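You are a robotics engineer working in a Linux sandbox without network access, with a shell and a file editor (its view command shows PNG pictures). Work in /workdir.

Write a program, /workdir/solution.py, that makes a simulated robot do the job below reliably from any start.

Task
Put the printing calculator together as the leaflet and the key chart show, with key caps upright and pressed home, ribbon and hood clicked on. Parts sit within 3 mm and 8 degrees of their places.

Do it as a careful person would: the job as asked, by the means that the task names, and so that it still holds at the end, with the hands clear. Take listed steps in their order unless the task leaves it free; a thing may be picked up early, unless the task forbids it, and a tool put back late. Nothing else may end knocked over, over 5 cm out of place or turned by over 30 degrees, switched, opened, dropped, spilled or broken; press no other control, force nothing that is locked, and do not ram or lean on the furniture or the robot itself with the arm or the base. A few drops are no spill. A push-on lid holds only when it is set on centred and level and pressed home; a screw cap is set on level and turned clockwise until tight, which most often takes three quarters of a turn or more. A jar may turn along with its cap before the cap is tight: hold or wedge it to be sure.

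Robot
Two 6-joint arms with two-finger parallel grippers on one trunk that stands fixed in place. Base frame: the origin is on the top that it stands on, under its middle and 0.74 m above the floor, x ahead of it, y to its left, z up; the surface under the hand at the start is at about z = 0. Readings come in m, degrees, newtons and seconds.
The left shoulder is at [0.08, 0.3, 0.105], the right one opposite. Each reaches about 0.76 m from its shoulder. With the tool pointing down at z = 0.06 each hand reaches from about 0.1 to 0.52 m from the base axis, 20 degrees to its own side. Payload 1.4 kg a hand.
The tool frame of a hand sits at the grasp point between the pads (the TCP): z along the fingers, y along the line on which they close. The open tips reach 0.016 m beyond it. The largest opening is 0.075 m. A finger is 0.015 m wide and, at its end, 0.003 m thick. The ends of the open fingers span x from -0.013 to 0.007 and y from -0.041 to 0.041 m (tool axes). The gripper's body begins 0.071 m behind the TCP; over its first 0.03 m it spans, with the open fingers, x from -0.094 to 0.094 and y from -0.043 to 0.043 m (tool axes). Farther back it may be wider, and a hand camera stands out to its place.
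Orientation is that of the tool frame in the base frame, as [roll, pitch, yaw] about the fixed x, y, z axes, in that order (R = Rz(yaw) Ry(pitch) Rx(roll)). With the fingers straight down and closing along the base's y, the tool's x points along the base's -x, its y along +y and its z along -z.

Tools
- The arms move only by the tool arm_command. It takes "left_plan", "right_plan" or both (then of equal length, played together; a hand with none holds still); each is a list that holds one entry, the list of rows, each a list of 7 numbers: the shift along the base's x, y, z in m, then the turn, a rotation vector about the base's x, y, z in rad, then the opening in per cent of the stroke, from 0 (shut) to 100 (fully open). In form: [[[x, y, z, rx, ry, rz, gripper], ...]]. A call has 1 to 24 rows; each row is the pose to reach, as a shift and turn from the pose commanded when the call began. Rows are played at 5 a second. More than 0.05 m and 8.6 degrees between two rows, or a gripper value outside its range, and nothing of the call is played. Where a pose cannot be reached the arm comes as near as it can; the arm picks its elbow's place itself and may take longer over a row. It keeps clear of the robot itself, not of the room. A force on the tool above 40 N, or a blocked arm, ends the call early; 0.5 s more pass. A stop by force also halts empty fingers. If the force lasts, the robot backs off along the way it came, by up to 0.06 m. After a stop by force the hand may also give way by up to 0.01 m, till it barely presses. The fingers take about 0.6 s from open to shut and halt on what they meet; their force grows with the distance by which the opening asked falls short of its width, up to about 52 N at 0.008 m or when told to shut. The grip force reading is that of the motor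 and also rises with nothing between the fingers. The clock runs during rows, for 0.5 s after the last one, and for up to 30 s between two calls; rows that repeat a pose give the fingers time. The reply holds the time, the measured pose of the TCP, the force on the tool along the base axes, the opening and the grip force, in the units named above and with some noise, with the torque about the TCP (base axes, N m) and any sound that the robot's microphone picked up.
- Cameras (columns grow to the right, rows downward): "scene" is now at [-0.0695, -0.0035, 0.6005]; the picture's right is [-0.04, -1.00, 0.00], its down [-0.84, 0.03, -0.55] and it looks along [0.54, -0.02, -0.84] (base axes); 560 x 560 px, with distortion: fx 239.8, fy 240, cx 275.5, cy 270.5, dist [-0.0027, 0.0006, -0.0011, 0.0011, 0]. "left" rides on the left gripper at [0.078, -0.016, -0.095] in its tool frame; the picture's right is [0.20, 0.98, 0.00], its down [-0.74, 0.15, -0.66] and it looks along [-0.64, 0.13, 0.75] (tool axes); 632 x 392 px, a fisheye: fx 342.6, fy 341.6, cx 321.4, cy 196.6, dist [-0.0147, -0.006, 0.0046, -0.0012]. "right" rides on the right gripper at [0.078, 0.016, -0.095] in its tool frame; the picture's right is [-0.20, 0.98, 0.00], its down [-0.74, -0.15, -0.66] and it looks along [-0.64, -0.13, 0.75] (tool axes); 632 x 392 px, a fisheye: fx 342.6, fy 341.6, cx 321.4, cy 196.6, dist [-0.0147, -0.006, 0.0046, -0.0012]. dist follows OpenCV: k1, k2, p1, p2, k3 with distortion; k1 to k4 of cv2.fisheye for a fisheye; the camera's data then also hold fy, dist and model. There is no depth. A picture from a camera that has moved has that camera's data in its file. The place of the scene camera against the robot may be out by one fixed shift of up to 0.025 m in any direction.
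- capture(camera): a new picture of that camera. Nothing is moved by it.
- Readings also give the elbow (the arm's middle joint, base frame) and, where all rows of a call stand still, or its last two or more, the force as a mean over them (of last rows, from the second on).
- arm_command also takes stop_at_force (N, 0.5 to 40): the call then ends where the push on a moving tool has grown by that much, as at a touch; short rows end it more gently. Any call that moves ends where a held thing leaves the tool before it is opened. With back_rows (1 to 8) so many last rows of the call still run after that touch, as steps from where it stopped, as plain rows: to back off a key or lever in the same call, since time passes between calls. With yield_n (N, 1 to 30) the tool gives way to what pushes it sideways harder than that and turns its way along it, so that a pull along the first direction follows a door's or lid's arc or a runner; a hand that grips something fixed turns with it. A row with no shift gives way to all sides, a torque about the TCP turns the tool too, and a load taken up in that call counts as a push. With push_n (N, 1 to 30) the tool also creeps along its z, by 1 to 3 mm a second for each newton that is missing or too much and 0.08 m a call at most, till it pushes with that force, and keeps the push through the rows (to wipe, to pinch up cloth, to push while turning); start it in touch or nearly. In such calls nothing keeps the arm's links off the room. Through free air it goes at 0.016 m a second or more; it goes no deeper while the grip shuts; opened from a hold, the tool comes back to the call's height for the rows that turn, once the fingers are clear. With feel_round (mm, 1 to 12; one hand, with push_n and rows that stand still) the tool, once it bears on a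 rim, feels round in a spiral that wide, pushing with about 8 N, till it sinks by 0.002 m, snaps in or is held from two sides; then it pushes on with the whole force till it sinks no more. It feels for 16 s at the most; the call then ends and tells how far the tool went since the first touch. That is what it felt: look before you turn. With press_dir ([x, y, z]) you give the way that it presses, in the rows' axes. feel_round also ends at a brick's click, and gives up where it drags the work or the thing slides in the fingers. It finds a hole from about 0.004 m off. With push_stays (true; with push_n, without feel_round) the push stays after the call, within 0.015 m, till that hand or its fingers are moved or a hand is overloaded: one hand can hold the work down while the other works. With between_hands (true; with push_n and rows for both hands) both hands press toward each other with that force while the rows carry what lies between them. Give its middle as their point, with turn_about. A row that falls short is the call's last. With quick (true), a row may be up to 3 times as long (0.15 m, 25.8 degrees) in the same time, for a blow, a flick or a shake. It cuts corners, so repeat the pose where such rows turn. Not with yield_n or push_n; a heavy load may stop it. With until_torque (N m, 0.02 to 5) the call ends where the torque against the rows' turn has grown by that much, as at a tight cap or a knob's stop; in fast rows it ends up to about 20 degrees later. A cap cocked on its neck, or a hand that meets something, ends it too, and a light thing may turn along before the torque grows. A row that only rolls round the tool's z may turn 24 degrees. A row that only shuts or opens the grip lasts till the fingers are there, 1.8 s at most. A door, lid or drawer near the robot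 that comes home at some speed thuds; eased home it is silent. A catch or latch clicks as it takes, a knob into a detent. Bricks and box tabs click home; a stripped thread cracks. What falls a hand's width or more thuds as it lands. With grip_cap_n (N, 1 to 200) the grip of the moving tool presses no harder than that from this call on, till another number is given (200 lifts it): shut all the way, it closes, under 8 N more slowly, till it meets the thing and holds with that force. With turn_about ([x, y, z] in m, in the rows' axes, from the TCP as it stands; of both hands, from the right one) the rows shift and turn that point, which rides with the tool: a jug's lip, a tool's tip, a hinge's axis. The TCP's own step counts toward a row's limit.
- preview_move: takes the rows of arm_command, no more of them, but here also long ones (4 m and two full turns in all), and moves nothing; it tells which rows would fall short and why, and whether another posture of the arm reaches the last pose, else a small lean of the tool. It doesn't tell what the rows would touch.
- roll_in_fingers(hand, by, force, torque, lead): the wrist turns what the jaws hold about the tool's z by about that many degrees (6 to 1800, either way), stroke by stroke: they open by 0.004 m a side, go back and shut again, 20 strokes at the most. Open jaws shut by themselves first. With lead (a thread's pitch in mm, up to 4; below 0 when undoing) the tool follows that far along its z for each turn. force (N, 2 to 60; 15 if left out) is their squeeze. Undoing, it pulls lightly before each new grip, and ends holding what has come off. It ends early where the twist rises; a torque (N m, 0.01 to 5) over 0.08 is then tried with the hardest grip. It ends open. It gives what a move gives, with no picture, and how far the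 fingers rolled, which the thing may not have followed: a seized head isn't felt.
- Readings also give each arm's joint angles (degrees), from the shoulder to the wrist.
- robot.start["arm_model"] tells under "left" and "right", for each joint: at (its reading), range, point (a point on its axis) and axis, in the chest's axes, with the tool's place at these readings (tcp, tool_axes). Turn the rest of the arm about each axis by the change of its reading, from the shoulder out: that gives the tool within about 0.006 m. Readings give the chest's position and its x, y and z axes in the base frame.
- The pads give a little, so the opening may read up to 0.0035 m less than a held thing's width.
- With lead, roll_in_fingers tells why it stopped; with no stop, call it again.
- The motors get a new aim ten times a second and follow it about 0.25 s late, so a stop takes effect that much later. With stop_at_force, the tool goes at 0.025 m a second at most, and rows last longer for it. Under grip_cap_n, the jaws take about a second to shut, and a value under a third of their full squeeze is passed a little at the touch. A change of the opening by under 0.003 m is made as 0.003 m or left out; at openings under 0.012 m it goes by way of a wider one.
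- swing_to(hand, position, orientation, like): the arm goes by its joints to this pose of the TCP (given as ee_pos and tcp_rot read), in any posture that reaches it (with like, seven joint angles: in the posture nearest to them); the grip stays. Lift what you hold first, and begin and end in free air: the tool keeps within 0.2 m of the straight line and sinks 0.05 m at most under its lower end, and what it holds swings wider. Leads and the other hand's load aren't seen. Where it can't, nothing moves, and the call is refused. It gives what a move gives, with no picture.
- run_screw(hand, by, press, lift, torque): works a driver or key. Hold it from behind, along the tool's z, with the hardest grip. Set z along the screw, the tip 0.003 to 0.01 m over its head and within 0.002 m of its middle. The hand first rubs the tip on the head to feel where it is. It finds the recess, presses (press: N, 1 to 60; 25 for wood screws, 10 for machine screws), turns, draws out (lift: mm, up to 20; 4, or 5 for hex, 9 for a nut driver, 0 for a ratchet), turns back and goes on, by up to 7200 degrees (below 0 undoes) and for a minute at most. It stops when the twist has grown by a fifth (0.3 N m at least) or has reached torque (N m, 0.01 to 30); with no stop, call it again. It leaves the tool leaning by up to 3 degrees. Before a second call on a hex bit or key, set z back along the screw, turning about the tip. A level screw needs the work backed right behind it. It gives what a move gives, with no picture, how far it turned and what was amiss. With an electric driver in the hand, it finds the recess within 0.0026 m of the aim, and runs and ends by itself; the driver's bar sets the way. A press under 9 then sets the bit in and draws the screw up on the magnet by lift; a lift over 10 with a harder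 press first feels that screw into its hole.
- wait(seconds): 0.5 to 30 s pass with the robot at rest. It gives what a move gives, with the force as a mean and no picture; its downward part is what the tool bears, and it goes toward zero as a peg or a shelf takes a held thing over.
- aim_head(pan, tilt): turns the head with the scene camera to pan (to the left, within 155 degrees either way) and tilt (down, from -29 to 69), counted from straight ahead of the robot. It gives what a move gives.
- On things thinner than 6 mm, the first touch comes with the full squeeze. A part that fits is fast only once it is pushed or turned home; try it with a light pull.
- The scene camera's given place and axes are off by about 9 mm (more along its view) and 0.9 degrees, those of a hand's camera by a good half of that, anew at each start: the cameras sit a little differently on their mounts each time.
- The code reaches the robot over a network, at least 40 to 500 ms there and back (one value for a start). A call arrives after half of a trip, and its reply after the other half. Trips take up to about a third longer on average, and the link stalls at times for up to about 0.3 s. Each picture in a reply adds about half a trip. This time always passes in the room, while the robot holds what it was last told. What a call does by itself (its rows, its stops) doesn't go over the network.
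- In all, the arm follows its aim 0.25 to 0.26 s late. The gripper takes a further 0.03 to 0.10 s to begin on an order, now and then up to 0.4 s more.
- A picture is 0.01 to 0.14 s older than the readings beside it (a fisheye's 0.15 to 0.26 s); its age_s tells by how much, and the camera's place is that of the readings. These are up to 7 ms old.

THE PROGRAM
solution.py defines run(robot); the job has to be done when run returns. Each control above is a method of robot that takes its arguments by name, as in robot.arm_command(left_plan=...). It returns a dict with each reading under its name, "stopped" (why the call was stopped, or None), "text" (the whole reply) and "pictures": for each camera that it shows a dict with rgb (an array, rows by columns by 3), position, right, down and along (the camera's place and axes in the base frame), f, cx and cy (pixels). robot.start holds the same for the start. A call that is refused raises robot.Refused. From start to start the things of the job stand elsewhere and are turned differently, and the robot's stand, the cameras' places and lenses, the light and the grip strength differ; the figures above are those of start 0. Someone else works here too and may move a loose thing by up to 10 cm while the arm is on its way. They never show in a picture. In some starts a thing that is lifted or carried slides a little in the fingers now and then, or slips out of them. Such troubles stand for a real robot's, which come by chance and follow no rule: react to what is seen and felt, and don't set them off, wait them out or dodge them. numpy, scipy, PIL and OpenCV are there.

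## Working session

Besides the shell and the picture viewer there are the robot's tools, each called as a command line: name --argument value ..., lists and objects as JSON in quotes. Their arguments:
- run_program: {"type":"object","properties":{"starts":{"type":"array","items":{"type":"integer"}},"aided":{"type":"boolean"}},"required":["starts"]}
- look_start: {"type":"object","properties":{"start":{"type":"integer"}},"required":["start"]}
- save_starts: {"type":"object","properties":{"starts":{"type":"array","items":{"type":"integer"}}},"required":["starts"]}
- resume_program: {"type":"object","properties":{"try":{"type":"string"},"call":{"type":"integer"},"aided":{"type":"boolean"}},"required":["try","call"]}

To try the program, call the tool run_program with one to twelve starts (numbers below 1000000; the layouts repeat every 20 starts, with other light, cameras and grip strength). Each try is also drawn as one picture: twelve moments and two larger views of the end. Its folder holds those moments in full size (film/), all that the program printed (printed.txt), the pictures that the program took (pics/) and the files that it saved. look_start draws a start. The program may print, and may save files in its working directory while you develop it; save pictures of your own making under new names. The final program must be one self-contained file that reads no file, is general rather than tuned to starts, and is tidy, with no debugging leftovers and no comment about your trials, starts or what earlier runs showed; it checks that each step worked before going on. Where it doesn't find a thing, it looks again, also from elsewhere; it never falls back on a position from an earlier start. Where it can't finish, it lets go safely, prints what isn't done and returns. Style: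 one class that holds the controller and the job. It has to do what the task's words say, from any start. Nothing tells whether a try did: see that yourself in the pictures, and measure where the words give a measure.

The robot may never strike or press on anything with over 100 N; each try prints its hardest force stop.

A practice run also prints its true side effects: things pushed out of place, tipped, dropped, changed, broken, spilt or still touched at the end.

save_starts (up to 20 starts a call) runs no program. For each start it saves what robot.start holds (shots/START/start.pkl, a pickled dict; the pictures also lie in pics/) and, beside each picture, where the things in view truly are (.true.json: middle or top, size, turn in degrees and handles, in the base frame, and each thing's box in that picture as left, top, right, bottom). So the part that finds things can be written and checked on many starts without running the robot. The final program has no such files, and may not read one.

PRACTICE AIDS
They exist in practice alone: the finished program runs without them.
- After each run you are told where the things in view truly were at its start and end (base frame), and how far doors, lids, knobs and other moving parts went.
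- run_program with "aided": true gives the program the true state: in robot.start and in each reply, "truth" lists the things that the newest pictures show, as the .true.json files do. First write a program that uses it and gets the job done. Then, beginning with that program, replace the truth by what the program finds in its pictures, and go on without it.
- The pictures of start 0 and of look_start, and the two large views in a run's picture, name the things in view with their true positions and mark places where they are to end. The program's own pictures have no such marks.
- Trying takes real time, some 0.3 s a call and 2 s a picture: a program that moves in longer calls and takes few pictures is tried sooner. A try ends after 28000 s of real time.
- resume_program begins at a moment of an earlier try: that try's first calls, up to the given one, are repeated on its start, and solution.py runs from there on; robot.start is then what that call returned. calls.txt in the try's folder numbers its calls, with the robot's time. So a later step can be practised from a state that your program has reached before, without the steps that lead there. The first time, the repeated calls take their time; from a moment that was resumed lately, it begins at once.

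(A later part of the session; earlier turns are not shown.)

```bash
cd /workdir && ls && ls runs | tail -5 && head -c 5000 runs/011_start1/notes.txt; ls runs/011_start1 | head -20; wc src/*.py scratch/e7.py scratch/dev.py
```

```text
__pycache__
pics
runs
scratch
shots
solution.py
src
start0
tools
010_start4
010_start5
010_start6
010_start8
011_start1
9 scan [('4', 0.92), ('-', 0.9), ('T', 0.89), ('0', 0.88), ('7', 0.85), ('9', 0.83), ('4', 0.7), ('6', 0.39)]
11 scan [('+', 0.97), ('7', 0.94), ('1', 0.92), ('5', 0.9), ('9', 0.9), ('3', 0.86)]
20 scan [('6', 0.96), ('8', 0.89), ('2', 0.85), ('roll', 0.81), ('-', 0.24)]
22 scan [('hood', 0.92), ('ribbon', 0.86), ('hood', 0.47), ('-', 0.3), ('+', 0.27)]
22 == plan ribbon ('right', array([ 0.  , 10.  , 15.14,  6.  ])) [ -12.75 -289.92   11.78] [ 0.    0.   -0.69]
24 scan []
27 scan [('4', 0.92), ('-', 0.91), ('T', 0.9), ('7', 0.88), ('0', 0.87), ('9', 0.82), ('4', 0.67), ('2', 0.35)]
29 scan [('+', 0.97), ('9', 0.93), ('5', 0.91), ('1', 0.91), ('7', 0.9), ('3', 0.87)]
32 scan [('6', 0.95), ('roll', 0.93), ('8', 0.9), ('2', 0.87), ('roll', 0.56), ('hood', 0.33), ('-', 0.28)]
34 scan [('hood', 0.92), ('ribbon', 0.88), ('hood', 0.48), ('-', 0.33), ('+', 0.28)]
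34 == plan ribbon ('right', array([ 0.  , 10.  , 15.14,  6.  ])) [ -12.89 -289.62   12.  ] [ 0.   0.  -0.5]
36 scan []
39 scan [('4', 0.94), ('7', 0.91), ('-', 0.9), ('T', 0.89), ('0', 0.87), ('9', 0.78), ('3', 0.76), ('8', 0.39), ('0', 0.1)]
41 scan [('+', 0.97), ('7', 0.94), ('9', 0.92), ('1', 0.91), ('5', 0.9), ('3', 0.87)]
44 scan [('6', 0.95), ('8', 0.93), ('roll', 0.9), ('2', 0.88), ('T', 0.39), ('-', 0.25)]
46 scan [('ribbon', 0.88), ('hood', 0.53), ('-', 0.3), ('+', 0.29)]
46 == plan ribbon ('right', array([ 0.  , 10.  , 15.14,  6.  ])) [ -13.22 -290.08   12.16] [ 0.    0.   -0.45]
48 scan [('hood', 0.29)]
51 scan [('-', 0.93), ('4', 0.92), ('T', 0.9), ('7', 0.88), ('0', 0.88), ('9', 0.85), ('3', 0.81), ('5', 0.43), ('8', 0.35)]
53 scan [('+', 0.96), ('7', 0.93), ('9', 0.92), ('1', 0.92), ('5', 0.9), ('3', 0.88)]
56 scan [('6', 0.94), ('roll', 0.9), ('8', 0.86), ('2', 0.83), ('hood', 0.36), ('-', 0.25)]
58 scan [('hood', 0.88), ('ribbon', 0.87), ('hood', 0.47), ('-', 0.3), ('+', 0.28)]
58 == plan ribbon ('right', array([ 0.  , 10.  , 15.14,  6.  ])) [ -12.92 -288.48   12.14] [ 0.    0.   -0.16]
60 scan [('hood', 0.29)]
63 scan [('4', 0.92), ('-', 0.91), ('T', 0.9), ('7', 0.86), ('0', 0.86), ('9', 0.77), ('3', 0.77), ('2', 0.41), ('8', 0.32), ('0', 0.11)]
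65 scan [('+', 0.97), ('7', 0.94), ('9', 0.9), ('1', 0.9), ('5', 0.89), ('3', 0.88)]
68 scan [('roll', 0.95), ('6', 0.95), ('8', 0.93), ('2', 0.87), ('T', 0.37), ('hood', 0.36), ('-', 0.26)]
70 scan [('hood', 0.89), ('ribbon', 0.85), ('hood', 0.52), ('-', 0.29), ('+', 0.27)]
70 == plan ribbon ('right', array([ 0.  , 10.  , 15.14,  6.  ])) [ -12.82 -289.6    12.04] [ 0.   0.  -0.4]
72 scan [('T', 0.3)]
75 scan [('4', 0.91), ('-', 0.91), ('T', 0.9), ('0', 0.87), ('7', 0.87), ('9', 0.83), ('3', 0.76), ('2', 0.37), ('8', 0.36)]
77 scan [('+', 0.95), ('7', 0.94), ('9', 0.91), ('1', 0.91), ('5', 0.9), ('3', 0.88)]
80 scan [('6', 0.95), ('8', 0.9), ('roll', 0.88), ('2', 0.86), ('-', 0.23)]
82 scan [('hood', 0.91), ('roll', 0.9), ('ribbon', 0.87), ('hood', 0.48), ('-', 0.3), ('-', 0.24)]
82 == plan ribbon ('right', array([ 0.  , 10.  , 15.14,  6.  ])) [ -12.72 -289.63   11.97] [ 0.    0.   -0.49]
84 scan [('hood', 0.31)]
87 scan [('4', 0.93), ('T', 0.91), ('7', 0.91), ('0', 0.9), ('-', 0.89), ('4', 0.7), ('9', 0.67), ('3', 0.38), ('0', 0.08)]
89 scan [('+', 0.97), ('7', 0.94), ('9', 0.91), ('5', 0.9), ('1', 0.9), ('3', 0.87)]
92 scan [('6', 0.95), ('roll', 0.91), ('8', 0.91), ('2', 0.87), ('roll', 0.59), ('hood', 0.31), ('T', 0.29), ('-', 0.24)]
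94 scan [('hood', 0.92), ('ribbon', 0.86), ('hood', 0.47), ('+', 0.28), ('-', 0.18)]
94 == plan ribbon ('right', array([ 0.  , 10.  , 15.14,  6.  ])) [ -12.58 -289.07   11.85] [ 0.    0.   -0.62]
96 scan []
99 scan [('4', 0.92), ('-', 0.92), ('T', 0.89), ('7', 0.89), ('0', 0.88), ('9', 0.8), ('3', 0.72), ('8', 0.37), ('8', 0.33)]
101 scan [('+', 0.96), ('7', 0.94), ('9', 0.92), ('5', 0.91), ('1', 0.9), ('3', 0.85)]
104 scan [('6', 0.94), ('8', 0.93), ('roll', 0.92), ('2', 0.89), ('T', 0.34), ('-', 0.21)]
106 scan [('hood', 0.88), ('ribbon', 0.86), ('hood', 0.47), ('-', 0.29), ('+', 0.29)]
106 == plan ribbon ('right', array([ 0.  , 10.  , 15.14,  6.  ])) [ -12.92 -288.64   12.16] [ 0.    0.   -0.16]
108 scan []
111 scan [('-', 0.93), ('4', 0.93), ('7', 0.89), ('0', 0.88), ('T', 0.88), ('9', 0.83), ('3', 0.7), ('8', 0.38)]
113 scan [('+', 0.96), ('7', 0.94), ('1', 0.9), ('5', 0.9), ('9', 0.89), ('3', 0.86)]
116 scan [('roll', 0.94), ('6', 0.94), ('8', 0.9), ('2', 0.87), ('-', 0.24)]
118 scan [('roll', 0.92), ('hood', 0.88), ('ribbon', 0.86), ('hood', 0.47), ('-', 0.31), ('+', 0.27)]
118 == plan ribbon ('right', array([ 0.  , 10.  , 15.14,  6.  ])) [ -12.6  -290.16   11.78] [ 0.    0.   -0.58]
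120 scan []
123 scan [('-', 0.91), ('4', 0.91), ('T', 0.9), ('7', 0.89), ('0', 0.88), ('9', 0.84), ('3', 0.83), ('8', 0.36), ('8', 0.34), ('hood', -0.03)]
125 scan [('+', 0.97), ('7', 0.94), ('9', 0.93), ('5', 0.91), ('1', 0.91), ('3', 0.89)]
128 scan [('6', 0.94), ('8', 0.92), ('roll', 0.9), ('2', 0.88), ('roll', 0.54), ('-', 0.29)]
130 scan [('hood', 0.93), ('ribbon', 0.86), calls.txt
film
film.png
log.pkl
notes.txt
pics
printed.txt
solution.py
  157   616  5011 src/a_geometry.py
  192  1235  9972 src/b_vision.py
  147  1170  7929 src/c_shapes.py
  118   783  6594 src/d_spot.py
  378  2213 19640 src/e_job.py
   21    62  1400 scratch/e7.py
   31   116  1962 scratch/dev.py
 1044  6195 52508 total
```

```bash
cd /workdir && cat src/e_job.py
```

```text
# ---------------------------------------------------------------- the job

TRAVEL_HEIGHT = 130.0
NEAR_PLACES = [(x, side * 240) for side in (1, -1) for x in (-100, 30)]
FAR_PLACES = [(x, side * y) for side in (1, -1) for y in (140, 360) for x in (30, -80, -190)]


class CalculatorAssembly:
    """Finds the calculator and its loose parts with the cameras and fits the parts one by one."""

    def __init__(self, robot):
        self.robot, self.readings = robot, robot.start
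        self.calculator, self.parts = calculator_model(), parts_in_order()
        self.world, self.sightings = np.eye(4), []
        self.arms = [Record(hand=hand, side=side, grip=WIDEST, held=None, parked=False, eye=inv(camera_mount(side)),
                            chain=chain_of(robot.start['arm_model'][hand], np.array(robot.start['chest position'])),
                            error=np.zeros(len(ERROR_SPREAD)), doubt=np.diag(ERROR_SPREAD ** 2))
                     for hand, side in (('left', 1), ('right', -1))]

    # ------------------------------------------------------------ readings

    def opening(self, arm):
        return self.readings[arm.hand + '_opening'] * 1000

    def joints(self, arm):
        return np.radians(self.readings[arm.hand + '_joint angles'])[JOINTS]

    def reading(self, arm):
        """The tool's pose in the base frame, as the motors tell it."""
        position = np.array(self.readings[arm.hand + '_ee_pos']) * 1000
        return shifted(*position) @ turned(*self.readings[arm.hand + '_tcp_rot'])

    def tool(self, arm):
        """Where the tool is believed to be."""
        return inv(self.world) @ stepped(self.reading(arm), error_basis(arm.chain, self.joints(arm)) @ arm.error)

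    def aim_for(self, arm, goal):
        """The reading at which the tool will be at the goal, with the joint angles and the room that they leave."""
        joints, _ = solve_joints(arm.chain, self.world @ goal)
        aim = stepped(self.world @ goal, -error_basis(arm.chain, joints) @ arm.error)
        return Record(pose=aim, **dict(zip(('joints', 'room'), solve_joints(arm.chain, aim, joints))))

    # ------------------------------------------------------------ motion

    def command(self, arm, steps, **options):
        rows = [[*map(float, step[:3] / 1000), *map(float, step[3:]), arm.grip / WIDEST * 100] for step in steps]
        self.readings = self.robot.arm_command(**{arm.hand + '_plan': [rows]}, **options)
        arm.parked = False
        if arm.held and self.opening(arm) < arm.held.width - 5:
            name, arm.held = arm.held.part.name, None
            raise RuntimeError(f'{name} is not between the fingers')
        if self.readings['stopped']:
            raise RuntimeError(self.readings['stopped'])

    def set_grip(self, arm, opening, squeeze=200):
        arm.grip = min(opening, WIDEST)
        self.command(arm, [np.zeros(6)] * 4, grip_cap_n=squeeze)

    def move(self, arm, *goals, pace=35.0):
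        """Takes the tool along straight lines through the goals."""
        path, joints = [self.reading(arm)], self.joints(arm)
        for aim in [self.aim_for(arm, goal) for goal in goals]:
            stops = [aim.pose]
            if gap_between(path[-1], aim.pose)[1] > 45:
                halfway = forward(arm.chain, (joints + aim.joints) / 2)[0]
                stops.insert(0, pose(halfway[:3, :3], (path[-1][:3, 3] + aim.pose[:3, 3]) / 2))
            for stop in stops:
                distance, angle = gap_between(path[-1], stop)
                count = int(max(distance / pace, angle / 7.5)) + 1
                path += [stepped(path[-1], step_between(path[-1], stop) * (k + 1) / count) for k in range(count)]
            joints = aim.joints
        for first in range(0, len(path) - 1, 23):
            steps = [step_between(path[first], T) for T in path[first + 1:first + 24]]
            self.command(arm, steps + steps[-1:])

    def within_reach(self, arm, goal):
        """The goal, leaning outward as far as the wrist needs to get there."""
        outward = goal[:3, 3] - apply(inv(self.world), arm.chain.points[0])
        for lean in np.radians(np.arange(0, 45, 4)):
            leaning = stepped(goal, np.r_[0, 0, 0, lean * unit(np.cross(outward, UP))])
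            if self.aim_for(arm, leaning).room > 2:
                return leaning
        return None

    def travel(self, arm, goal):
        """Goes up, across above everything on the table, and down to the goal."""
        here = self.tool(arm)
        tops = [shifted(z=max(0, TRAVEL_HEIGHT - T[2, 3])) @ T for T in (here, goal)]
        self.move(arm, *[T for T in (self.within_reach(arm, top) for top in tops) if T is not None], goal)

    def rise(self, arm, height):
        self.move(arm, shifted(z=height) @ self.tool(arm), pace=12)

    def creep(self, arm, step, lift):
        """A small exact step: it goes by way of a lift, where a fading wiggle takes the stiction out of the joints."""
        wiggle = forward(arm.chain, self.joints(arm))[1] @ np.radians([1.2, 0, 0, 0, 1.5, 1.5])
        top = np.r_[step[:2], max(step[2], 0) + lift, step[3:]]
        steps = [np.r_[0, 0, 0.7 * top[2], 0, 0, 0]]
        steps += [top + wiggle * share for share in (1, 1, -0.8, -0.8, 0.6, 0.6, -0.4, -0.4, 0.25, 0.25, -0.12)]
        self.command(arm, steps + [step + (top - step) * share for share in np.linspace(0.9, 0, 11) ** 1.3] + [step])

    def park(self, arm):
        if not arm.parked:
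            self.travel(arm, inv(self.world) @ shifted(260, 420 * arm.side, 150) @ downward(lean=10))
            arm.parked = True

    def make_way_for(self, arm):
        for other in self.arms:
            if other is not arm:
                self.park(other)

    # ------------------------------------------------------------ seeing

    def picture(self, camera):
        return view_of(self.robot.capture(camera=camera)['pictures'][camera])

    def look(self, arm):
        """A picture from the hand, with the calculator's frame and whatever hides it placed in the camera."""
        view = self.picture(arm.hand)
        view.frame = arm.eye @ inv(self.tool(arm))
        view.hiding = [(hand_model(self.opening(arm)), arm.eye)]
        return view

    def find_calculator(self):
        view = view_of(self.robot.start['pictures']['scene'])
        for tilt in (55, 48, 62, None):
            ahead = inv(view.read) @ shifted(350)
            found = best_of(fit(view, self.calculator, T, slack=(40, 40, 15, 0.004, 0.004, 0.1), reaches=(5, 3))
                            for yaw in spread(24, 6)
                            for T in search(view, self.calculator, ahead @ turned(z=yaw),
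                                            around(ahead, spread(150, 6), spread(240, 6), yaw=[yaw]), count=2, blur=1.5))
            if found.share > 0.6:
                T = view.read @ found.pose
                self.world = shifted(*T[:2, 3]) @ turned(z=heading(T))
                return
            if tilt is None:
                raise RuntimeError('the calculator is not to be seen')
            for arm in self.arms:
                self.park(arm)
            self.robot.aim_head(pan=0, tilt=tilt)
            view = self.picture('scene')

    def calibrate_eye(self, arm, view):
        """Finds how the hand's camera sits on its mount, from the fingers in its picture."""
        hand, nominal = hand_model(self.opening(arm)), inv(camera_mount(arm.side))
        shifts = twists(grid(spread(21, 1.5), spread(21, 1.5), spread(20, 4), [0], [0], [0])) @ nominal
        found = best_of(fit(view, hand, T, slack=(6, 6, 6, 0.01, 0.01, 0.01), prior=nominal, reaches=(8, 4, 3))
                        for T in search(view, hand, nominal, shifts, blur=3))
        arm.eye = found.pose
        return found.share > 0.6

    def on_calculator(self, frame):
        return [(part.model, frame @ part.seat) for part in self.parts if part.fitted]

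    def register(self, arm, view, doubt=8, learn=True):
        """Lines the view's frame up with the calculator in the picture, and learns the arm's errors from it."""
        hiding = view.hiding + self.on_calculator(view.frame)
        wide = doubt > 10
        shifts = spread(doubt, 3 if wide else 2)
        guesses = around(view.frame, shifts, shifts, *((spread(12, 6), spread(2, 2)) if wide else ()))
        found = best_of(fit(view, self.calculator, T, hiding, reaches=(8, 5, 3))
                        for T in search(view, self.calculator, view.frame, guesses, hiding, 6 if wide else 1, 2.5))
        view.found = found
        if found.share < (0.6 if wide else 0.4) or found.count < 80:
            return False
        view.frame = found.pose
        if learn:
            H = error_basis(arm.chain, self.joints(arm))
            surprise = step_between(self.reading(arm), self.world @ inv(view.frame) @ arm.eye) - H @ arm.error
            gain = arm.doubt @ H.T @ np.linalg.inv(H @ arm.doubt @ H.T + np.diag(np.repeat([0.8, 0.003], 3) ** 2))
            arm.error, arm.doubt = arm.error + gain @ surprise, arm.doubt - gain @ H @ arm.doubt
            view.surprise = surprise
        return True

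    def calibrate_arm(self, arm):
        """Looks at the calculator from several sides to learn where the hand truly is."""
        seen = 0
        for x, y, yaw in ((-80, 70, 0), (-40, 0, 0), (-50, 40, -80), (-110, 30, -20), (-60, 110, -50), (-100, 0, 0)):
            goal = self.within_reach(arm, shifted(x, y * arm.side, TRAVEL_HEIGHT) @ downward(yaw * arm.side))
            if goal is not None and seen < 3:
                self.travel(arm, goal)
                seen += self.register(arm, self.look(arm), doubt=10 if seen else 54)
        if seen < 2:
            raise RuntimeError(f'the {arm.hand} hand does not see the calculator')

    # ------------------------------------------------------------ finding the parts

    def scan(self, arm):
        """Notes the loose parts that the hand sees, and returns these sightings."""
        view = self.look(arm)
        view.hiding += [(self.calculator, view.frame), *self.on_calculator(view.frame)]
        fresh = view.fresh = sightings_in(view, [part for part in self.parts if not part.fitted])
        self.sightings = distinct(sorted(fresh + self.sightings, key=lambda s: s.distance - 150 * any(s is f for f in fresh)))
        return fresh

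    def survey(self, places, part=None):
        """Scans the table from above these places, or only till the part is seen."""
        for x, y in places:
            arm = self.arms[0 if y > 0 else 1]
            goal = self.within_reach(arm, shifted(x, y, TRAVEL_HEIGHT) @ downward())
            if goal is not None and not (part and self.likeliest(part)):
                self.make_way_for(arm)
                arm.grip = 0
                self.travel(arm, goal)
                self.scan(arm)

    def likeliest(self, part):
        """The sighting that may best be the part, if any may."""
        def odds(s):
            return 4 * s.matches[part.name][0] - 3 * s.best
        return max((s for s in self.sightings if part.name in s.matches and odds(s) > 0.3), key=odds, default=None)

    def upright(self, part, sighting):
        """The part's pose in a sighting; of the turns that look alike, the one next to its turn on the calculator."""
        yaw = heading(sighting.pose) + sighting.matches[part.name][1]
        return shifted(*sighting.pose[:3, 3]) @ turned(z=(yaw + 45) % part.symmetry - 45)

    # ------------------------------------------------------------ picking up

    def plan_grasp(self, part, source):
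        """The arm and the grasp that suit best both where the part lies and its seat."""
        scene = [(room_model(), np.eye(4)), (self.calculator, np.eye(4)), *self.on_calculator(np.eye(4))]
        scene += [(s.shape.model, s.pose) for s in self.sightings if s.best > 0.7]
        plans = []
        for yaw, lean in grid([0, 90, -90, 180], [0, 10, 20, 30]):
            width, grasp = 2 * part.half[0 if yaw % 180 else 1], grasp_on(part, yaw, lean)
            if width > WIDEST - 15:
                continue
            free = min(clearance(apply(T @ grasp, hand_points(min(width + spare, WIDEST))), scene)
                       for T, spare in ((source, 24), (part.seat, 9)))
            for arm in self.arms:
                room = min(self.aim_for(arm, shifted(z=z) @ T @ grasp).room for T in (source, part.seat) for z in (0, 22))
                merit = min(room, 7) + 3 * min(free, 3.5) - 0.15 * lean - 0.03 * abs(yaw) + 2 * (arm.side * source[1, 3] > 0)
                if room > 0 and free > -1:
                    plans.append(Record(part=part, arm=arm, grasp=grasp, width=width, merit=merit, info=(yaw,lean,room,free)))
        return max(plans, key=lambda plan: plan.merit, default=None)

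    def approach(self, part):
        """Brings an open hand above the part and makes sure, from close by, that it is the right one."""
        hover = None
        for _ in range(12):
            self.survey(NEAR_PLACES + FAR_PLACES, part)
            sighting = self.likeliest(part)
            if sighting is None:
                break
            source = self.upright(part, sighting)
            plan = self.plan_grasp(part, source)
            if plan is None:
                self.sightings = [s for s in self.sightings if s is not sighting]
                continue
            goal = shifted(z=30 + part.half[2]) @ source @ plan.grasp
            self.make_way_for(plan.arm)
            plan.arm.grip = min(plan.width + 24, WIDEST)
            self.travel(plan.arm, goal)
            self.sightings = [s for s in self.sightings if s is not sighting]
            for seen in self.scan(plan.arm):
                if seen.matches.get(part.name, [0])[0] == seen.best > 0.65:
                    distance, angle = gap_between(source, self.upright(part, seen))
                    if distance < 25 and angle < 15:
                        return plan, self.upright(part, seen)
        raise RuntimeError(f'{part.name} is not to be found within reach')

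    def pick_up(self, part):
        hold, source = self.approach(part)
        arm = hold.arm
        self.move(arm, shifted(z=2 * part.half[2] + 4) @ source @ hold.grasp, pace=12)
        for _ in range(3):
            self.move(arm, source @ hold.grasp, pace=8)
            view = self.look(arm)
            found = view.found = outline_near(view, part, source, 7)
            if found.share < 0.45:
                raise RuntimeError(f'{part.name} does not lie between the fingers')
            source = inv(view.frame) @ found.pose
            miss = untwist(inv(self.tool(arm)) @ source @ hold.grasp)
            if (np.abs(miss) < [2, 5, 1.8, 1, 1, 0.1]).all():
                break
        hold.in_hand, hold.depth = inv(self.tool(arm)) @ source, 0.0
        hold.in_hand[1, 3] = 0
        self.set_grip(arm, 0, part.squeeze)
        arm.held = hold
        self.sightings = [s for s in self.sightings if gap_between(s.pose, source)[0] > 12]
        if self.opening(arm) > hold.width + 2:
            raise RuntimeError(f'{part.name} is askew between the fingers')
        self.rise(arm, 30)
        return arm

    # ------------------------------------------------------------ putting on

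    def watch(self, arm, learn=False):
        """The held part's pose as the hand's camera sees it against the calculator, and the tool's."""
        hold, view = arm.held, self.look(arm)
        expected = arm.eye @ hold.in_hand
        guesses = arm.eye @ twists(grid(spread(9, 1), [0], spread(3, 3), [0], [0], [0])) @ hold.in_hand
        found = view.part = best_of(fit(view, hold.part.model, T, view.hiding, (2, 1, 2, 0.03, 0.03, 0.03), (4, 3))
                        for T in [expected] + search(view, hold.part.model, expected, guesses, view.hiding, 1, 1.5))
        hold.in_hand = inv(arm.eye) @ found.pose
        view.hiding.append((hold.part.model, found.pose))
        if found.share < 0.35 or not self.register(arm, view, learn=learn):
            raise RuntimeError(f'{hold.part.name} and its seat are not both to be seen')
        camera = inv(view.frame)
        sight = unit((camera @ found.pose - camera)[:3, 3])
        view.seen = Record(part=shifted(*hold.depth * sight) @ camera @ found.pose, tool=camera @ arm.eye, sight=sight)
        return view.seen

    def set_on(self, arm, part):
        """Lines the part up over its mount and lowers it gently; where it lands on the mount's rim, it tries again."""
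        hold = arm.held
        self.travel(arm, shifted(z=part.hover + 22) @ part.seat @ inv(hold.in_hand))
        seen, lowered = self.watch(arm, learn=True), False
        for attempt in range(16):
            if lowered:
                height = seen.part[2, 3] - part.seat[2, 3]
                if height < 0.6 * part.entry and self.press_home(arm, part):
                    return
                farther = np.clip((part.entry - height) / seen.sight[2], -6, 6)
                hold.depth += farther
                seen.part = shifted(*farther * seen.sight) @ seen.part
            miss = norm((seen.part - part.seat)[:2, 3])
            was_lowered, lowered = lowered, attempt > 0 and (lowered or miss < 2)
            step = step_between(seen.tool, shifted(z=-5 if lowered else part.hover) @ part.seat @ inv(seen.part) @ seen.tool)
            if was_lowered:
                step[2] = 0
            step[[0, 1, 3, 4, 5]] *= 1 if miss > 3 else 0.8
            self.creep(arm, step, part.hover + 14 if was_lowered else 10)
            seen = self.watch(arm)
        raise RuntimeError(f'{part.name} does not go onto its mount')

    def press_home(self, arm, part):
        """Presses till the part clicks, and eases off again; the soft arm turns travel into force."""
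        down = np.array([0, 0, -1.0, 0, 0, 0])
        for travel in (part.press, 1.6 * part.press) if part.press else ():
            self.command(arm, [down * travel * share for share in (0.2, 0.4, 0.6, 0.8, 1, 1, 1, 1, 1, 0.6, 0.3, 0, 0)])
            if 'snap' in self.readings['text']:
                break
        else:
            if part.press:
                return False
        self.command(arm, [-4 * down] * 3)
        return True

    def let_go(self, arm):
        hold, arm.held = arm.held, None
        self.set_grip(arm, hold.width + 9)
        self.rise(arm, 35)

    def sits_right(self, arm, part):
        view = self.look(arm)
        self.register(arm, view)
        found = view.part = fit(view, part.model, view.frame @ part.seat, view.hiding, (3, 3, 1, 0.1, 0.1, 0.1), (6, 3))
        distance, angle = gap_between(part.seat, inv(view.frame) @ found.pose)
        return found.share > 0.45 and distance < 3 and angle < 8

    def install(self, part):
        for _ in range(4):
            try:
                arm = self.pick_up(part)
                self.set_on(arm, part)
                self.let_go(arm)
                part.fitted = self.sits_right(arm, part) or True
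                return
            except RuntimeError as trouble:
                print('setback:', trouble)
                for arm in self.arms:
                    if arm.held:
                        raise
        raise RuntimeError(f'{part.name} could not be fitted')

    def assemble(self):
        self.find_calculator()
        for arm in self.arms:
            self.calibrate_eye(arm, view_of(self.robot.start['pictures'][arm.hand]))
            self.make_way_for(arm)
            self.calibrate_arm(arm)
            self.survey([place for place in NEAR_PLACES if place[1] * arm.side > 0])
        for part in self.parts:
            self.install(part)
        for arm in self.arms:
            self.park(arm)
```

```bash
cd /workdir && cat src/a_geometry.py src/b_vision.py
```

```text
"""Puts the printing calculator together: ribbon, hood, paper roll, then the key caps row by row.

Lengths are in mm and poses are 4x4 matrices. Places are given in the calculator's frame: the
origin lies on the table under its body, x points to its back, y to its left and z up.
"""
from types import SimpleNamespace as Record

import cv2
import numpy as np
from scipy.spatial import ConvexHull
from scipy.spatial.transform import Rotation

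# ---------------------------------------------------------------- poses

UP = np.array([0.0, 0.0, 1.0])
norm = np.linalg.norm


def unit(v):
    return v / (norm(v, axis=-1, keepdims=True) + 1e-12)


def pose(rotation=None, position=(0, 0, 0)):
    T = np.eye(4)
    if rotation is not None:
        T[:3, :3] = rotation
    T[:3, 3] = position
    return T


def inv(T):
    return pose(T[:3, :3].T, -T[:3, :3].T @ T[:3, 3])


def apply(T, points):
    return np.asarray(points, float) @ T[:3, :3].T + T[:3, 3]


def rotation_of(vector):
    return cv2.Rodrigues(np.array(vector, float))[0]


def vector_of(T):
    return Rotation.from_matrix(T[:3, :3]).as_rotvec()


def turned(x=0.0, y=0.0, z=0.0):
    """The pose that turns by so many degrees about the fixed x, y and z axes."""
    return pose(Rotation.from_euler('xyz', [x, y, z], degrees=True).as_matrix())


def shifted(x=0.0, y=0.0, z=0.0):
    return pose(None, (x, y, z))


def downward(yaw=0.0, lean=0.0):
    """A tool that points down, with its camera on the near side and its fingers leaning away from it."""
    return turned(y=180 - lean, z=yaw)


def twist(step):
    return pose(rotation_of(step[3:]), step[:3])


def twists(steps):
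    T = np.tile(np.eye(4), (len(steps), 1, 1))
    T[:, :3, :3], T[:, :3, 3] = Rotation.from_rotvec(steps[:, 3:]).as_matrix(), steps[:, :3]
    return T


def untwist(T):
    return np.r_[T[:3, 3], vector_of(T)]


def stepped(T, step):
    """T shifted, and turned about its own origin, along the axes of the frame that it is given in."""
    return pose(rotation_of(step[3:]) @ T[:3, :3], T[:3, 3] + step[:3])


def step_between(start, end):
    return np.r_[end[:3, 3] - start[:3, 3], vector_of(end @ inv(start))]


def gap_between(start, end):
    """Distance in mm and angle in degrees."""
    step = step_between(start, end)
    return norm(step[:3]), np.degrees(norm(step[3:]))


def heading(T):
    return np.degrees(np.arctan2(T[1, 0], T[0, 0]))


def grid(*axes):
    return np.stack(np.meshgrid(*axes, indexing='ij'), -1).reshape(-1, len(axes)).astype(float)


def spread(half, step):
    return np.arange(-half, half + step / 2, step)


def around(T, x=(0,), y=(0,), z=(0,), yaw=(0,)):
    """T with every combination of these shifts and turns, along its own axes."""
    return T @ twists(grid(x, y, z, [0], [0], np.radians(yaw)))


# ---------------------------------------------------------------- arm kinematics

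JOINTS = [0, 1, 3, 4, 5, 6]


def chain_of(model, chest):
    return Record(zero=np.radians(model['at'])[JOINTS],
                  limits=np.radians(model['range'])[JOINTS],
                  points=(np.array(model['point'])[JOINTS] + chest) * 1000,
                  axes=unit(np.array(model['axis'], float)[JOINTS]),
                  tool=pose(Rotation.from_matrix(np.transpose(model['tool_axes'])).as_matrix(),
                            (np.array(model['tcp']) + chest) * 1000))


def forward(chain, joints):
    """The tool's pose in the base frame, and its Jacobian."""
    T, axes, points = np.eye(4), [], []
    for axis, point, angle in zip(chain.axes, chain.points, joints - chain.zero):
        axes.append(T[:3, :3] @ axis)
        points.append(apply(T, point))
        R = rotation_of(axis * angle)
        T = T @ pose(R, point - R @ point)
    T = T @ chain.tool
    return T, np.vstack([np.cross(axes, T[:3, 3] - points).T, np.transpose(axes)])


def solve_joints(chain, goal, guess=None):
    """Joint angles for a pose, and the degrees left to the nearest limit (below 0: out of reach)."""
    joints, weight = np.array(chain.zero if guess is None else guess), np.repeat([1.0, 200.0], 3)
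    for _ in range(25):
        T, J = forward(chain, joints)
        error, J = step_between(T, goal) * weight, J * weight[:, None]
        if norm(error) < 0.05:
            room = np.minimum(joints - chain.limits[:, 0], chain.limits[:, 1] - joints)
            return joints, np.degrees(room.min())
        change = J.T @ np.linalg.solve(J @ J.T + 10 * np.eye(6), error)
        joints += change * min(1, 0.5 / np.abs(change).max())
    return joints, -90.0


def error_basis(chain, joints):
    """How joint offsets, the arm's footing, the hand's seating and sag move the tool off its reading."""
    T, J = forward(chain, joints)
    footing = np.eye(6)
    footing[:3, 3:] = np.cross(np.eye(3), T[:3, 3] - chain.points[0]).T
    return np.hstack([J, footing, np.kron(np.eye(2), T[:3, :3]), J[:, 1:4] * J[2, 1:4] / 1000])


ERROR_SPREAD = np.r_[[0.035] * 6, 25, 25, 4, 0.01, 0.01, 0.04, [2] * 3, [0.01] * 3, [0.06] * 3]


# ---------------------------------------------------------------- cameras

GAMMA = 1.8


def view_of(picture):
    axes = np.transpose([picture['right'], picture['down'], picture['along']])
    rgb = picture['rgb'].astype(np.float32)
    return Record(rgb=cv2.GaussianBlur(rgb, (0, 0), 0.6),
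                  light=cv2.GaussianBlur(255 * (rgb / 255) ** GAMMA, (0, 0), 0.6),
                  focal=np.array([picture['f'], picture.get('fy', picture['f'])]),
                  centre=np.array([picture['cx'], picture['cy']]),
                  dist=np.array(picture.get('dist', [0.0] * 4)),
                  fisheye=picture.get('model') == 'fisheye',
                  read=pose(Rotation.from_matrix(axes).as_matrix(), np.array(picture['position']) * 1000))


def distortion(view, t):
    k, t2 = view.dist, t * t
    return 1 + t2 * (k[0] + t2 * (k[1] + (t2 * (k[2] + t2 * k[3]) if view.fisheye else 0)))


def project(view, points):
    r = np.hypot(points[..., 0], points[..., 1]) + 1e-9
    t = np.arctan2(r, points[..., 2]) if view.fisheye else r / np.maximum(points[..., 2], 1e-3)
    return points[..., :2] * (t * distortion(view, t) / r)[..., None] * view.focal + view.centre


def rays(view, pixels):
    m = (pixels - view.centre) / view.focal
    t = d = norm(m, axis=-1) + 1e-9
    for _ in range(4):
        t = d / distortion(view, t)
    t = t if view.fisheye else np.arctan(t)
    return np.concatenate([m * (np.sin(t) / d)[..., None], np.cos(t)[..., None]], -1)


def inside(view, pixels, margin=4):
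    return ((pixels > margin) & (pixels < np.array(view.rgb.shape[1::-1]) - 1 - margin)).all(-1)


def sample(image, pixels, kind=cv2.INTER_LINEAR):
    pixels = pixels.astype(np.float32)
    return cv2.remap(image, pixels[..., 0], pixels[..., 1], kind, borderMode=cv2.BORDER_REPLICATE)


def camera_mount(s):
    """Where a hand's camera is meant to sit in the tool frame; s is 1 on the left and -1 on the right."""
    axes = np.transpose([[0.2029 * s, 0.9792, 0], [-0.7384, 0.153 * s, -0.6568], [-0.6431, 0.1333 * s, 0.7541]])
    return pose(Rotation.from_matrix(axes).as_matrix(), (78, -16.2 * s, -95.2))


# ---------------------------------------------------------------- edge models

def solid(corners, colour, shade=0.5, spacing=3.0):
    """A convex body with points along its edges; shade is the brightness of its sides against its top."""
    corners = np.array(corners, float)
    hull = ConvexHull(corners)
    planes, face = np.unique(np.round(hull.equations, 4) + 0.0, axis=0, return_inverse=True)
    points, along = [], []
    for i, (triangle, neighbours) in enumerate(zip(hull.simplices, hull.neighbors)):
        for k in range(3):
            if spacing and neighbours[k] > i and face[neighbours[k]] != face[i]:
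                a, b = corners[np.delete(triangle, k)]
                count = round(norm(b - a) / spacing)
                points += [a + (b - a) * (j + 1) / (count + 1) for j in range(count)]
                along += [unit(b - a)] * count
    centre = corners.mean(0)
    return Record(corners=corners, planes=planes, centre=centre, radius=norm(corners - centre, axis=1).max(),
                  tones=np.outer(shade + (1 - shade) * np.clip(planes[:, 2], 0, 1), colour),
                  points=np.reshape(points, (-1, 3)), along=np.reshape(along, (-1, 3)))


def model_of(solids, backdrop=None):
    return Record(solids=solids, backdrop=backdrop, points=np.vstack([s.points for s in solids]),
                  along=np.vstack([s.along for s in solids]))


def cast(scene, directions):
    """Depth, tone and index of what the rays meet first; a scene lists (model, pose in the camera)."""
    count = len(directions)
    depth, tone, which = np.full(count, np.inf), np.full((count, 3), np.nan), np.full(count, -1)
    for index, (model, T) in enumerate(scene):
        eye, local = inv(T)[:3, 3], directions @ T[:3, :3]
        for body in model.solids:
            c = body.centre - eye
            i = np.flatnonzero(c @ c - (local @ c) ** 2 < body.radius ** 2)
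            if not len(i):
                continue
            slope = local[i] @ body.planes[:, :3].T + 1e-12
            t = -(body.planes[:, :3] @ eye + body.planes[:, 3]) / slope
            entries = np.where(slope < 0, t, -np.inf)
            entry = entries.max(1)
            hit = (entry > 0) & (entry < np.where(slope > 0, t, np.inf).min(1)) & (entry < depth[i])
            depth[i[hit]], tone[i[hit]], which[i[hit]] = entry[hit], body.tones[entries.argmax(1)[hit]], index
    return depth, tone, which


def visible_edges(view, model, T, others=()):
    """The edge points that should show plainly: model point, pixel, normal and expected change of colour."""
    scene = [(model, T), *others]
    points = apply(T, model.points)
    i = np.flatnonzero(inside(view, project(view, points)) & (points[:, 2] > 10))
    i = i[cast(scene, unit(points[i]))[0] > norm(points[i], axis=1) - 0.7]
    distance, pixels = norm(points[i], axis=1), project(view, points[i])
    tangent = (project(view, points[i] + 0.1 * model.along[i] @ T[:3, :3].T) - pixels) / 0.1
    normal = unit(tangent)[:, ::-1] * [1, -1]
    across = pixels[:, None] + normal[:, None] * np.array([[-2.4], [-0.4], [0.4], [2.4]])
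    depth, tone, which = cast(scene, rays(view, across).reshape(-1, 3))
    depth, tone, which = depth.reshape(-1, 4), tone.reshape(-1, 4, 3), which.reshape(-1, 4)
    if model.backdrop is not None:
        tone[which < 0] = model.backdrop
    unknown = np.isnan(tone[:, 1:3, 0]).any(1)
    tone = np.nan_to_num(tone, nan=-100)
    change = tone[:, 2] - tone[:, 1]
    size = norm(change, axis=1)
    alone = norm(tone[:, 0] - tone[:, 1], axis=1) + norm(tone[:, 3] - tone[:, 2], axis=1) < 0.6 * size
    strong = unknown | (size > norm(tone[:, 2] + tone[:, 1], axis=1) / 8)
    sideways = norm(tangent, axis=1) * distance > 0.3 * view.focal[0]
    covered = ((which > 0) & (depth < distance[:, None] - 1)).any(1)
    keep = alone & strong & sideways & ~covered
    return Record(points=model.points[i[keep]], pixels=pixels[keep], normal=normal[keep],
                  change=np.where(unknown[:, None], 0, unit(change))[keep])


def edge_peaks(view, edges, reach):
    """Offsets and contrasts of the three strongest picture edges across each model edge."""
    offsets = spread(reach + 1.5, 0.5)
    line = edges.pixels[:, None] + edges.normal[:, None] * offsets[:, None]
    side = 1.2 * edges.normal[:, None, ::-1] * [1, -1]
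    profile = sum(sample(view.light, line + k * side, cv2.INTER_CUBIC) for k in (-1, 0, 1)) / 3
    slope = profile[:, 4:] - profile[:, :-4]
    level = np.maximum((profile[:, 4:] + profile[:, :-4]).mean(2) / 510, 0.004) ** (1 / GAMMA)
    response = np.where(edges.change.any(1)[:, None], (slope * edges.change[:, None]).sum(2), norm(slope, axis=2))
    contrast = response / (np.sqrt(3) * GAMMA * level ** (GAMMA - 1) * (255 * level + 14))
    a, b, c = response[:, :-2], response[:, 1:-1], response[:, 2:]
    contrast = np.where((b > a) & (b >= c) & (contrast[:, 1:-1] > 0.11), contrast[:, 1:-1], 0)
    at = offsets[3:-3] + np.clip(0.25 * (a - c) / np.minimum(a - 2 * b + c, -1e-6), -0.5, 0.5)
    best = np.argsort(-contrast, axis=1)[:, :3]
    return np.take_along_axis(at, best, 1), np.take_along_axis(contrast, best, 1)


def fit(view, model, T, others=(), slack=(20, 20, 20, 0.1, 0.1, 0.1), reaches=(8, 3), prior=None):
    """Refines a model's pose in the camera; slack is how far it may lie off the prior, in its own axes."""
    prior = T if prior is None else prior
    stiffness = np.diag(1 / np.square(slack)) if np.ndim(slack) == 1 else np.linalg.inv(slack)
    for reach in reaches:
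        edges = visible_edges(view, model, T, others)
        if len(edges.points) < 6:
            return Record(pose=T, share=0.0, count=0, information=stiffness)
        at, contrast = edge_peaks(view, edges, reach)
        rows = np.arange(len(at))
        for scale in np.geomspace(0.7 * reach, 0.7, 7):
            points = apply(T, edges.points)
            pixels = project(view, points)
            pull = np.transpose([((project(view, points + 0.01 * axis) - pixels) * edges.normal).sum(1) / 0.01
                                 for axis in T[:3, :3].T])
            J = np.hstack([pull, np.cross(edges.points, pull)])
            error = at - ((pixels - edges.pixels) * edges.normal).sum(1)[:, None]
            weight = 2 * np.minimum(contrast, 0.5) / (1 + (error / scale) ** 2) ** 2
            best = weight.argmax(1)
            error, weight = error[rows, best], weight[rows, best]
            information = J.T @ (J * weight[:, None])
            T = T @ twist(np.linalg.solve(information + stiffness,
                                          J.T @ (weight * error) - stiffness @ untwist(inv(prior) @ T)))
    good = (np.abs(error) < 1) & (weight > 0)
    return Record(pose=T, share=good.mean(), count=good.sum(), information=information)


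def search(view, model, T, candidates, others=(), count=3, blur=2.0):
    """Of many poses near T, those that bring the model's edges best onto the picture's."""
    edges = visible_edges(view, model, T, others)
    if len(edges.points) < 6:
        return [T]
    few = slice(None, None, len(edges.points) // 200 + 1)
    grey = np.log(cv2.GaussianBlur(view.rgb.mean(2), (0, 0), blur) + 14)
    slope = np.dstack(np.gradient(grey)[::-1])
    pixels = project(view, edges.points[few] @ candidates[:, :3, :3].transpose(0, 2, 1) + candidates[:, None, :3, 3])
    across, sign = (sample(slope, pixels) * edges.normal[few]).sum(2), np.sign(edges.change[few].sum(1))
    score = np.clip(np.where(sign == 0, np.abs(across) / 2, across * sign), -0.1 / blur, 0.2 / blur).mean(1)
    found = []
    for _ in range(count):
        best = score.argmax()
        found.append(candidates[best])
        score[np.abs(pixels[:, ::5] - pixels[best, ::5]).mean((1, 2)) < 2 * blur] = -np.inf
    return found


def best_of(fits):
    return max(fits, key=lambda f: f.share)
```

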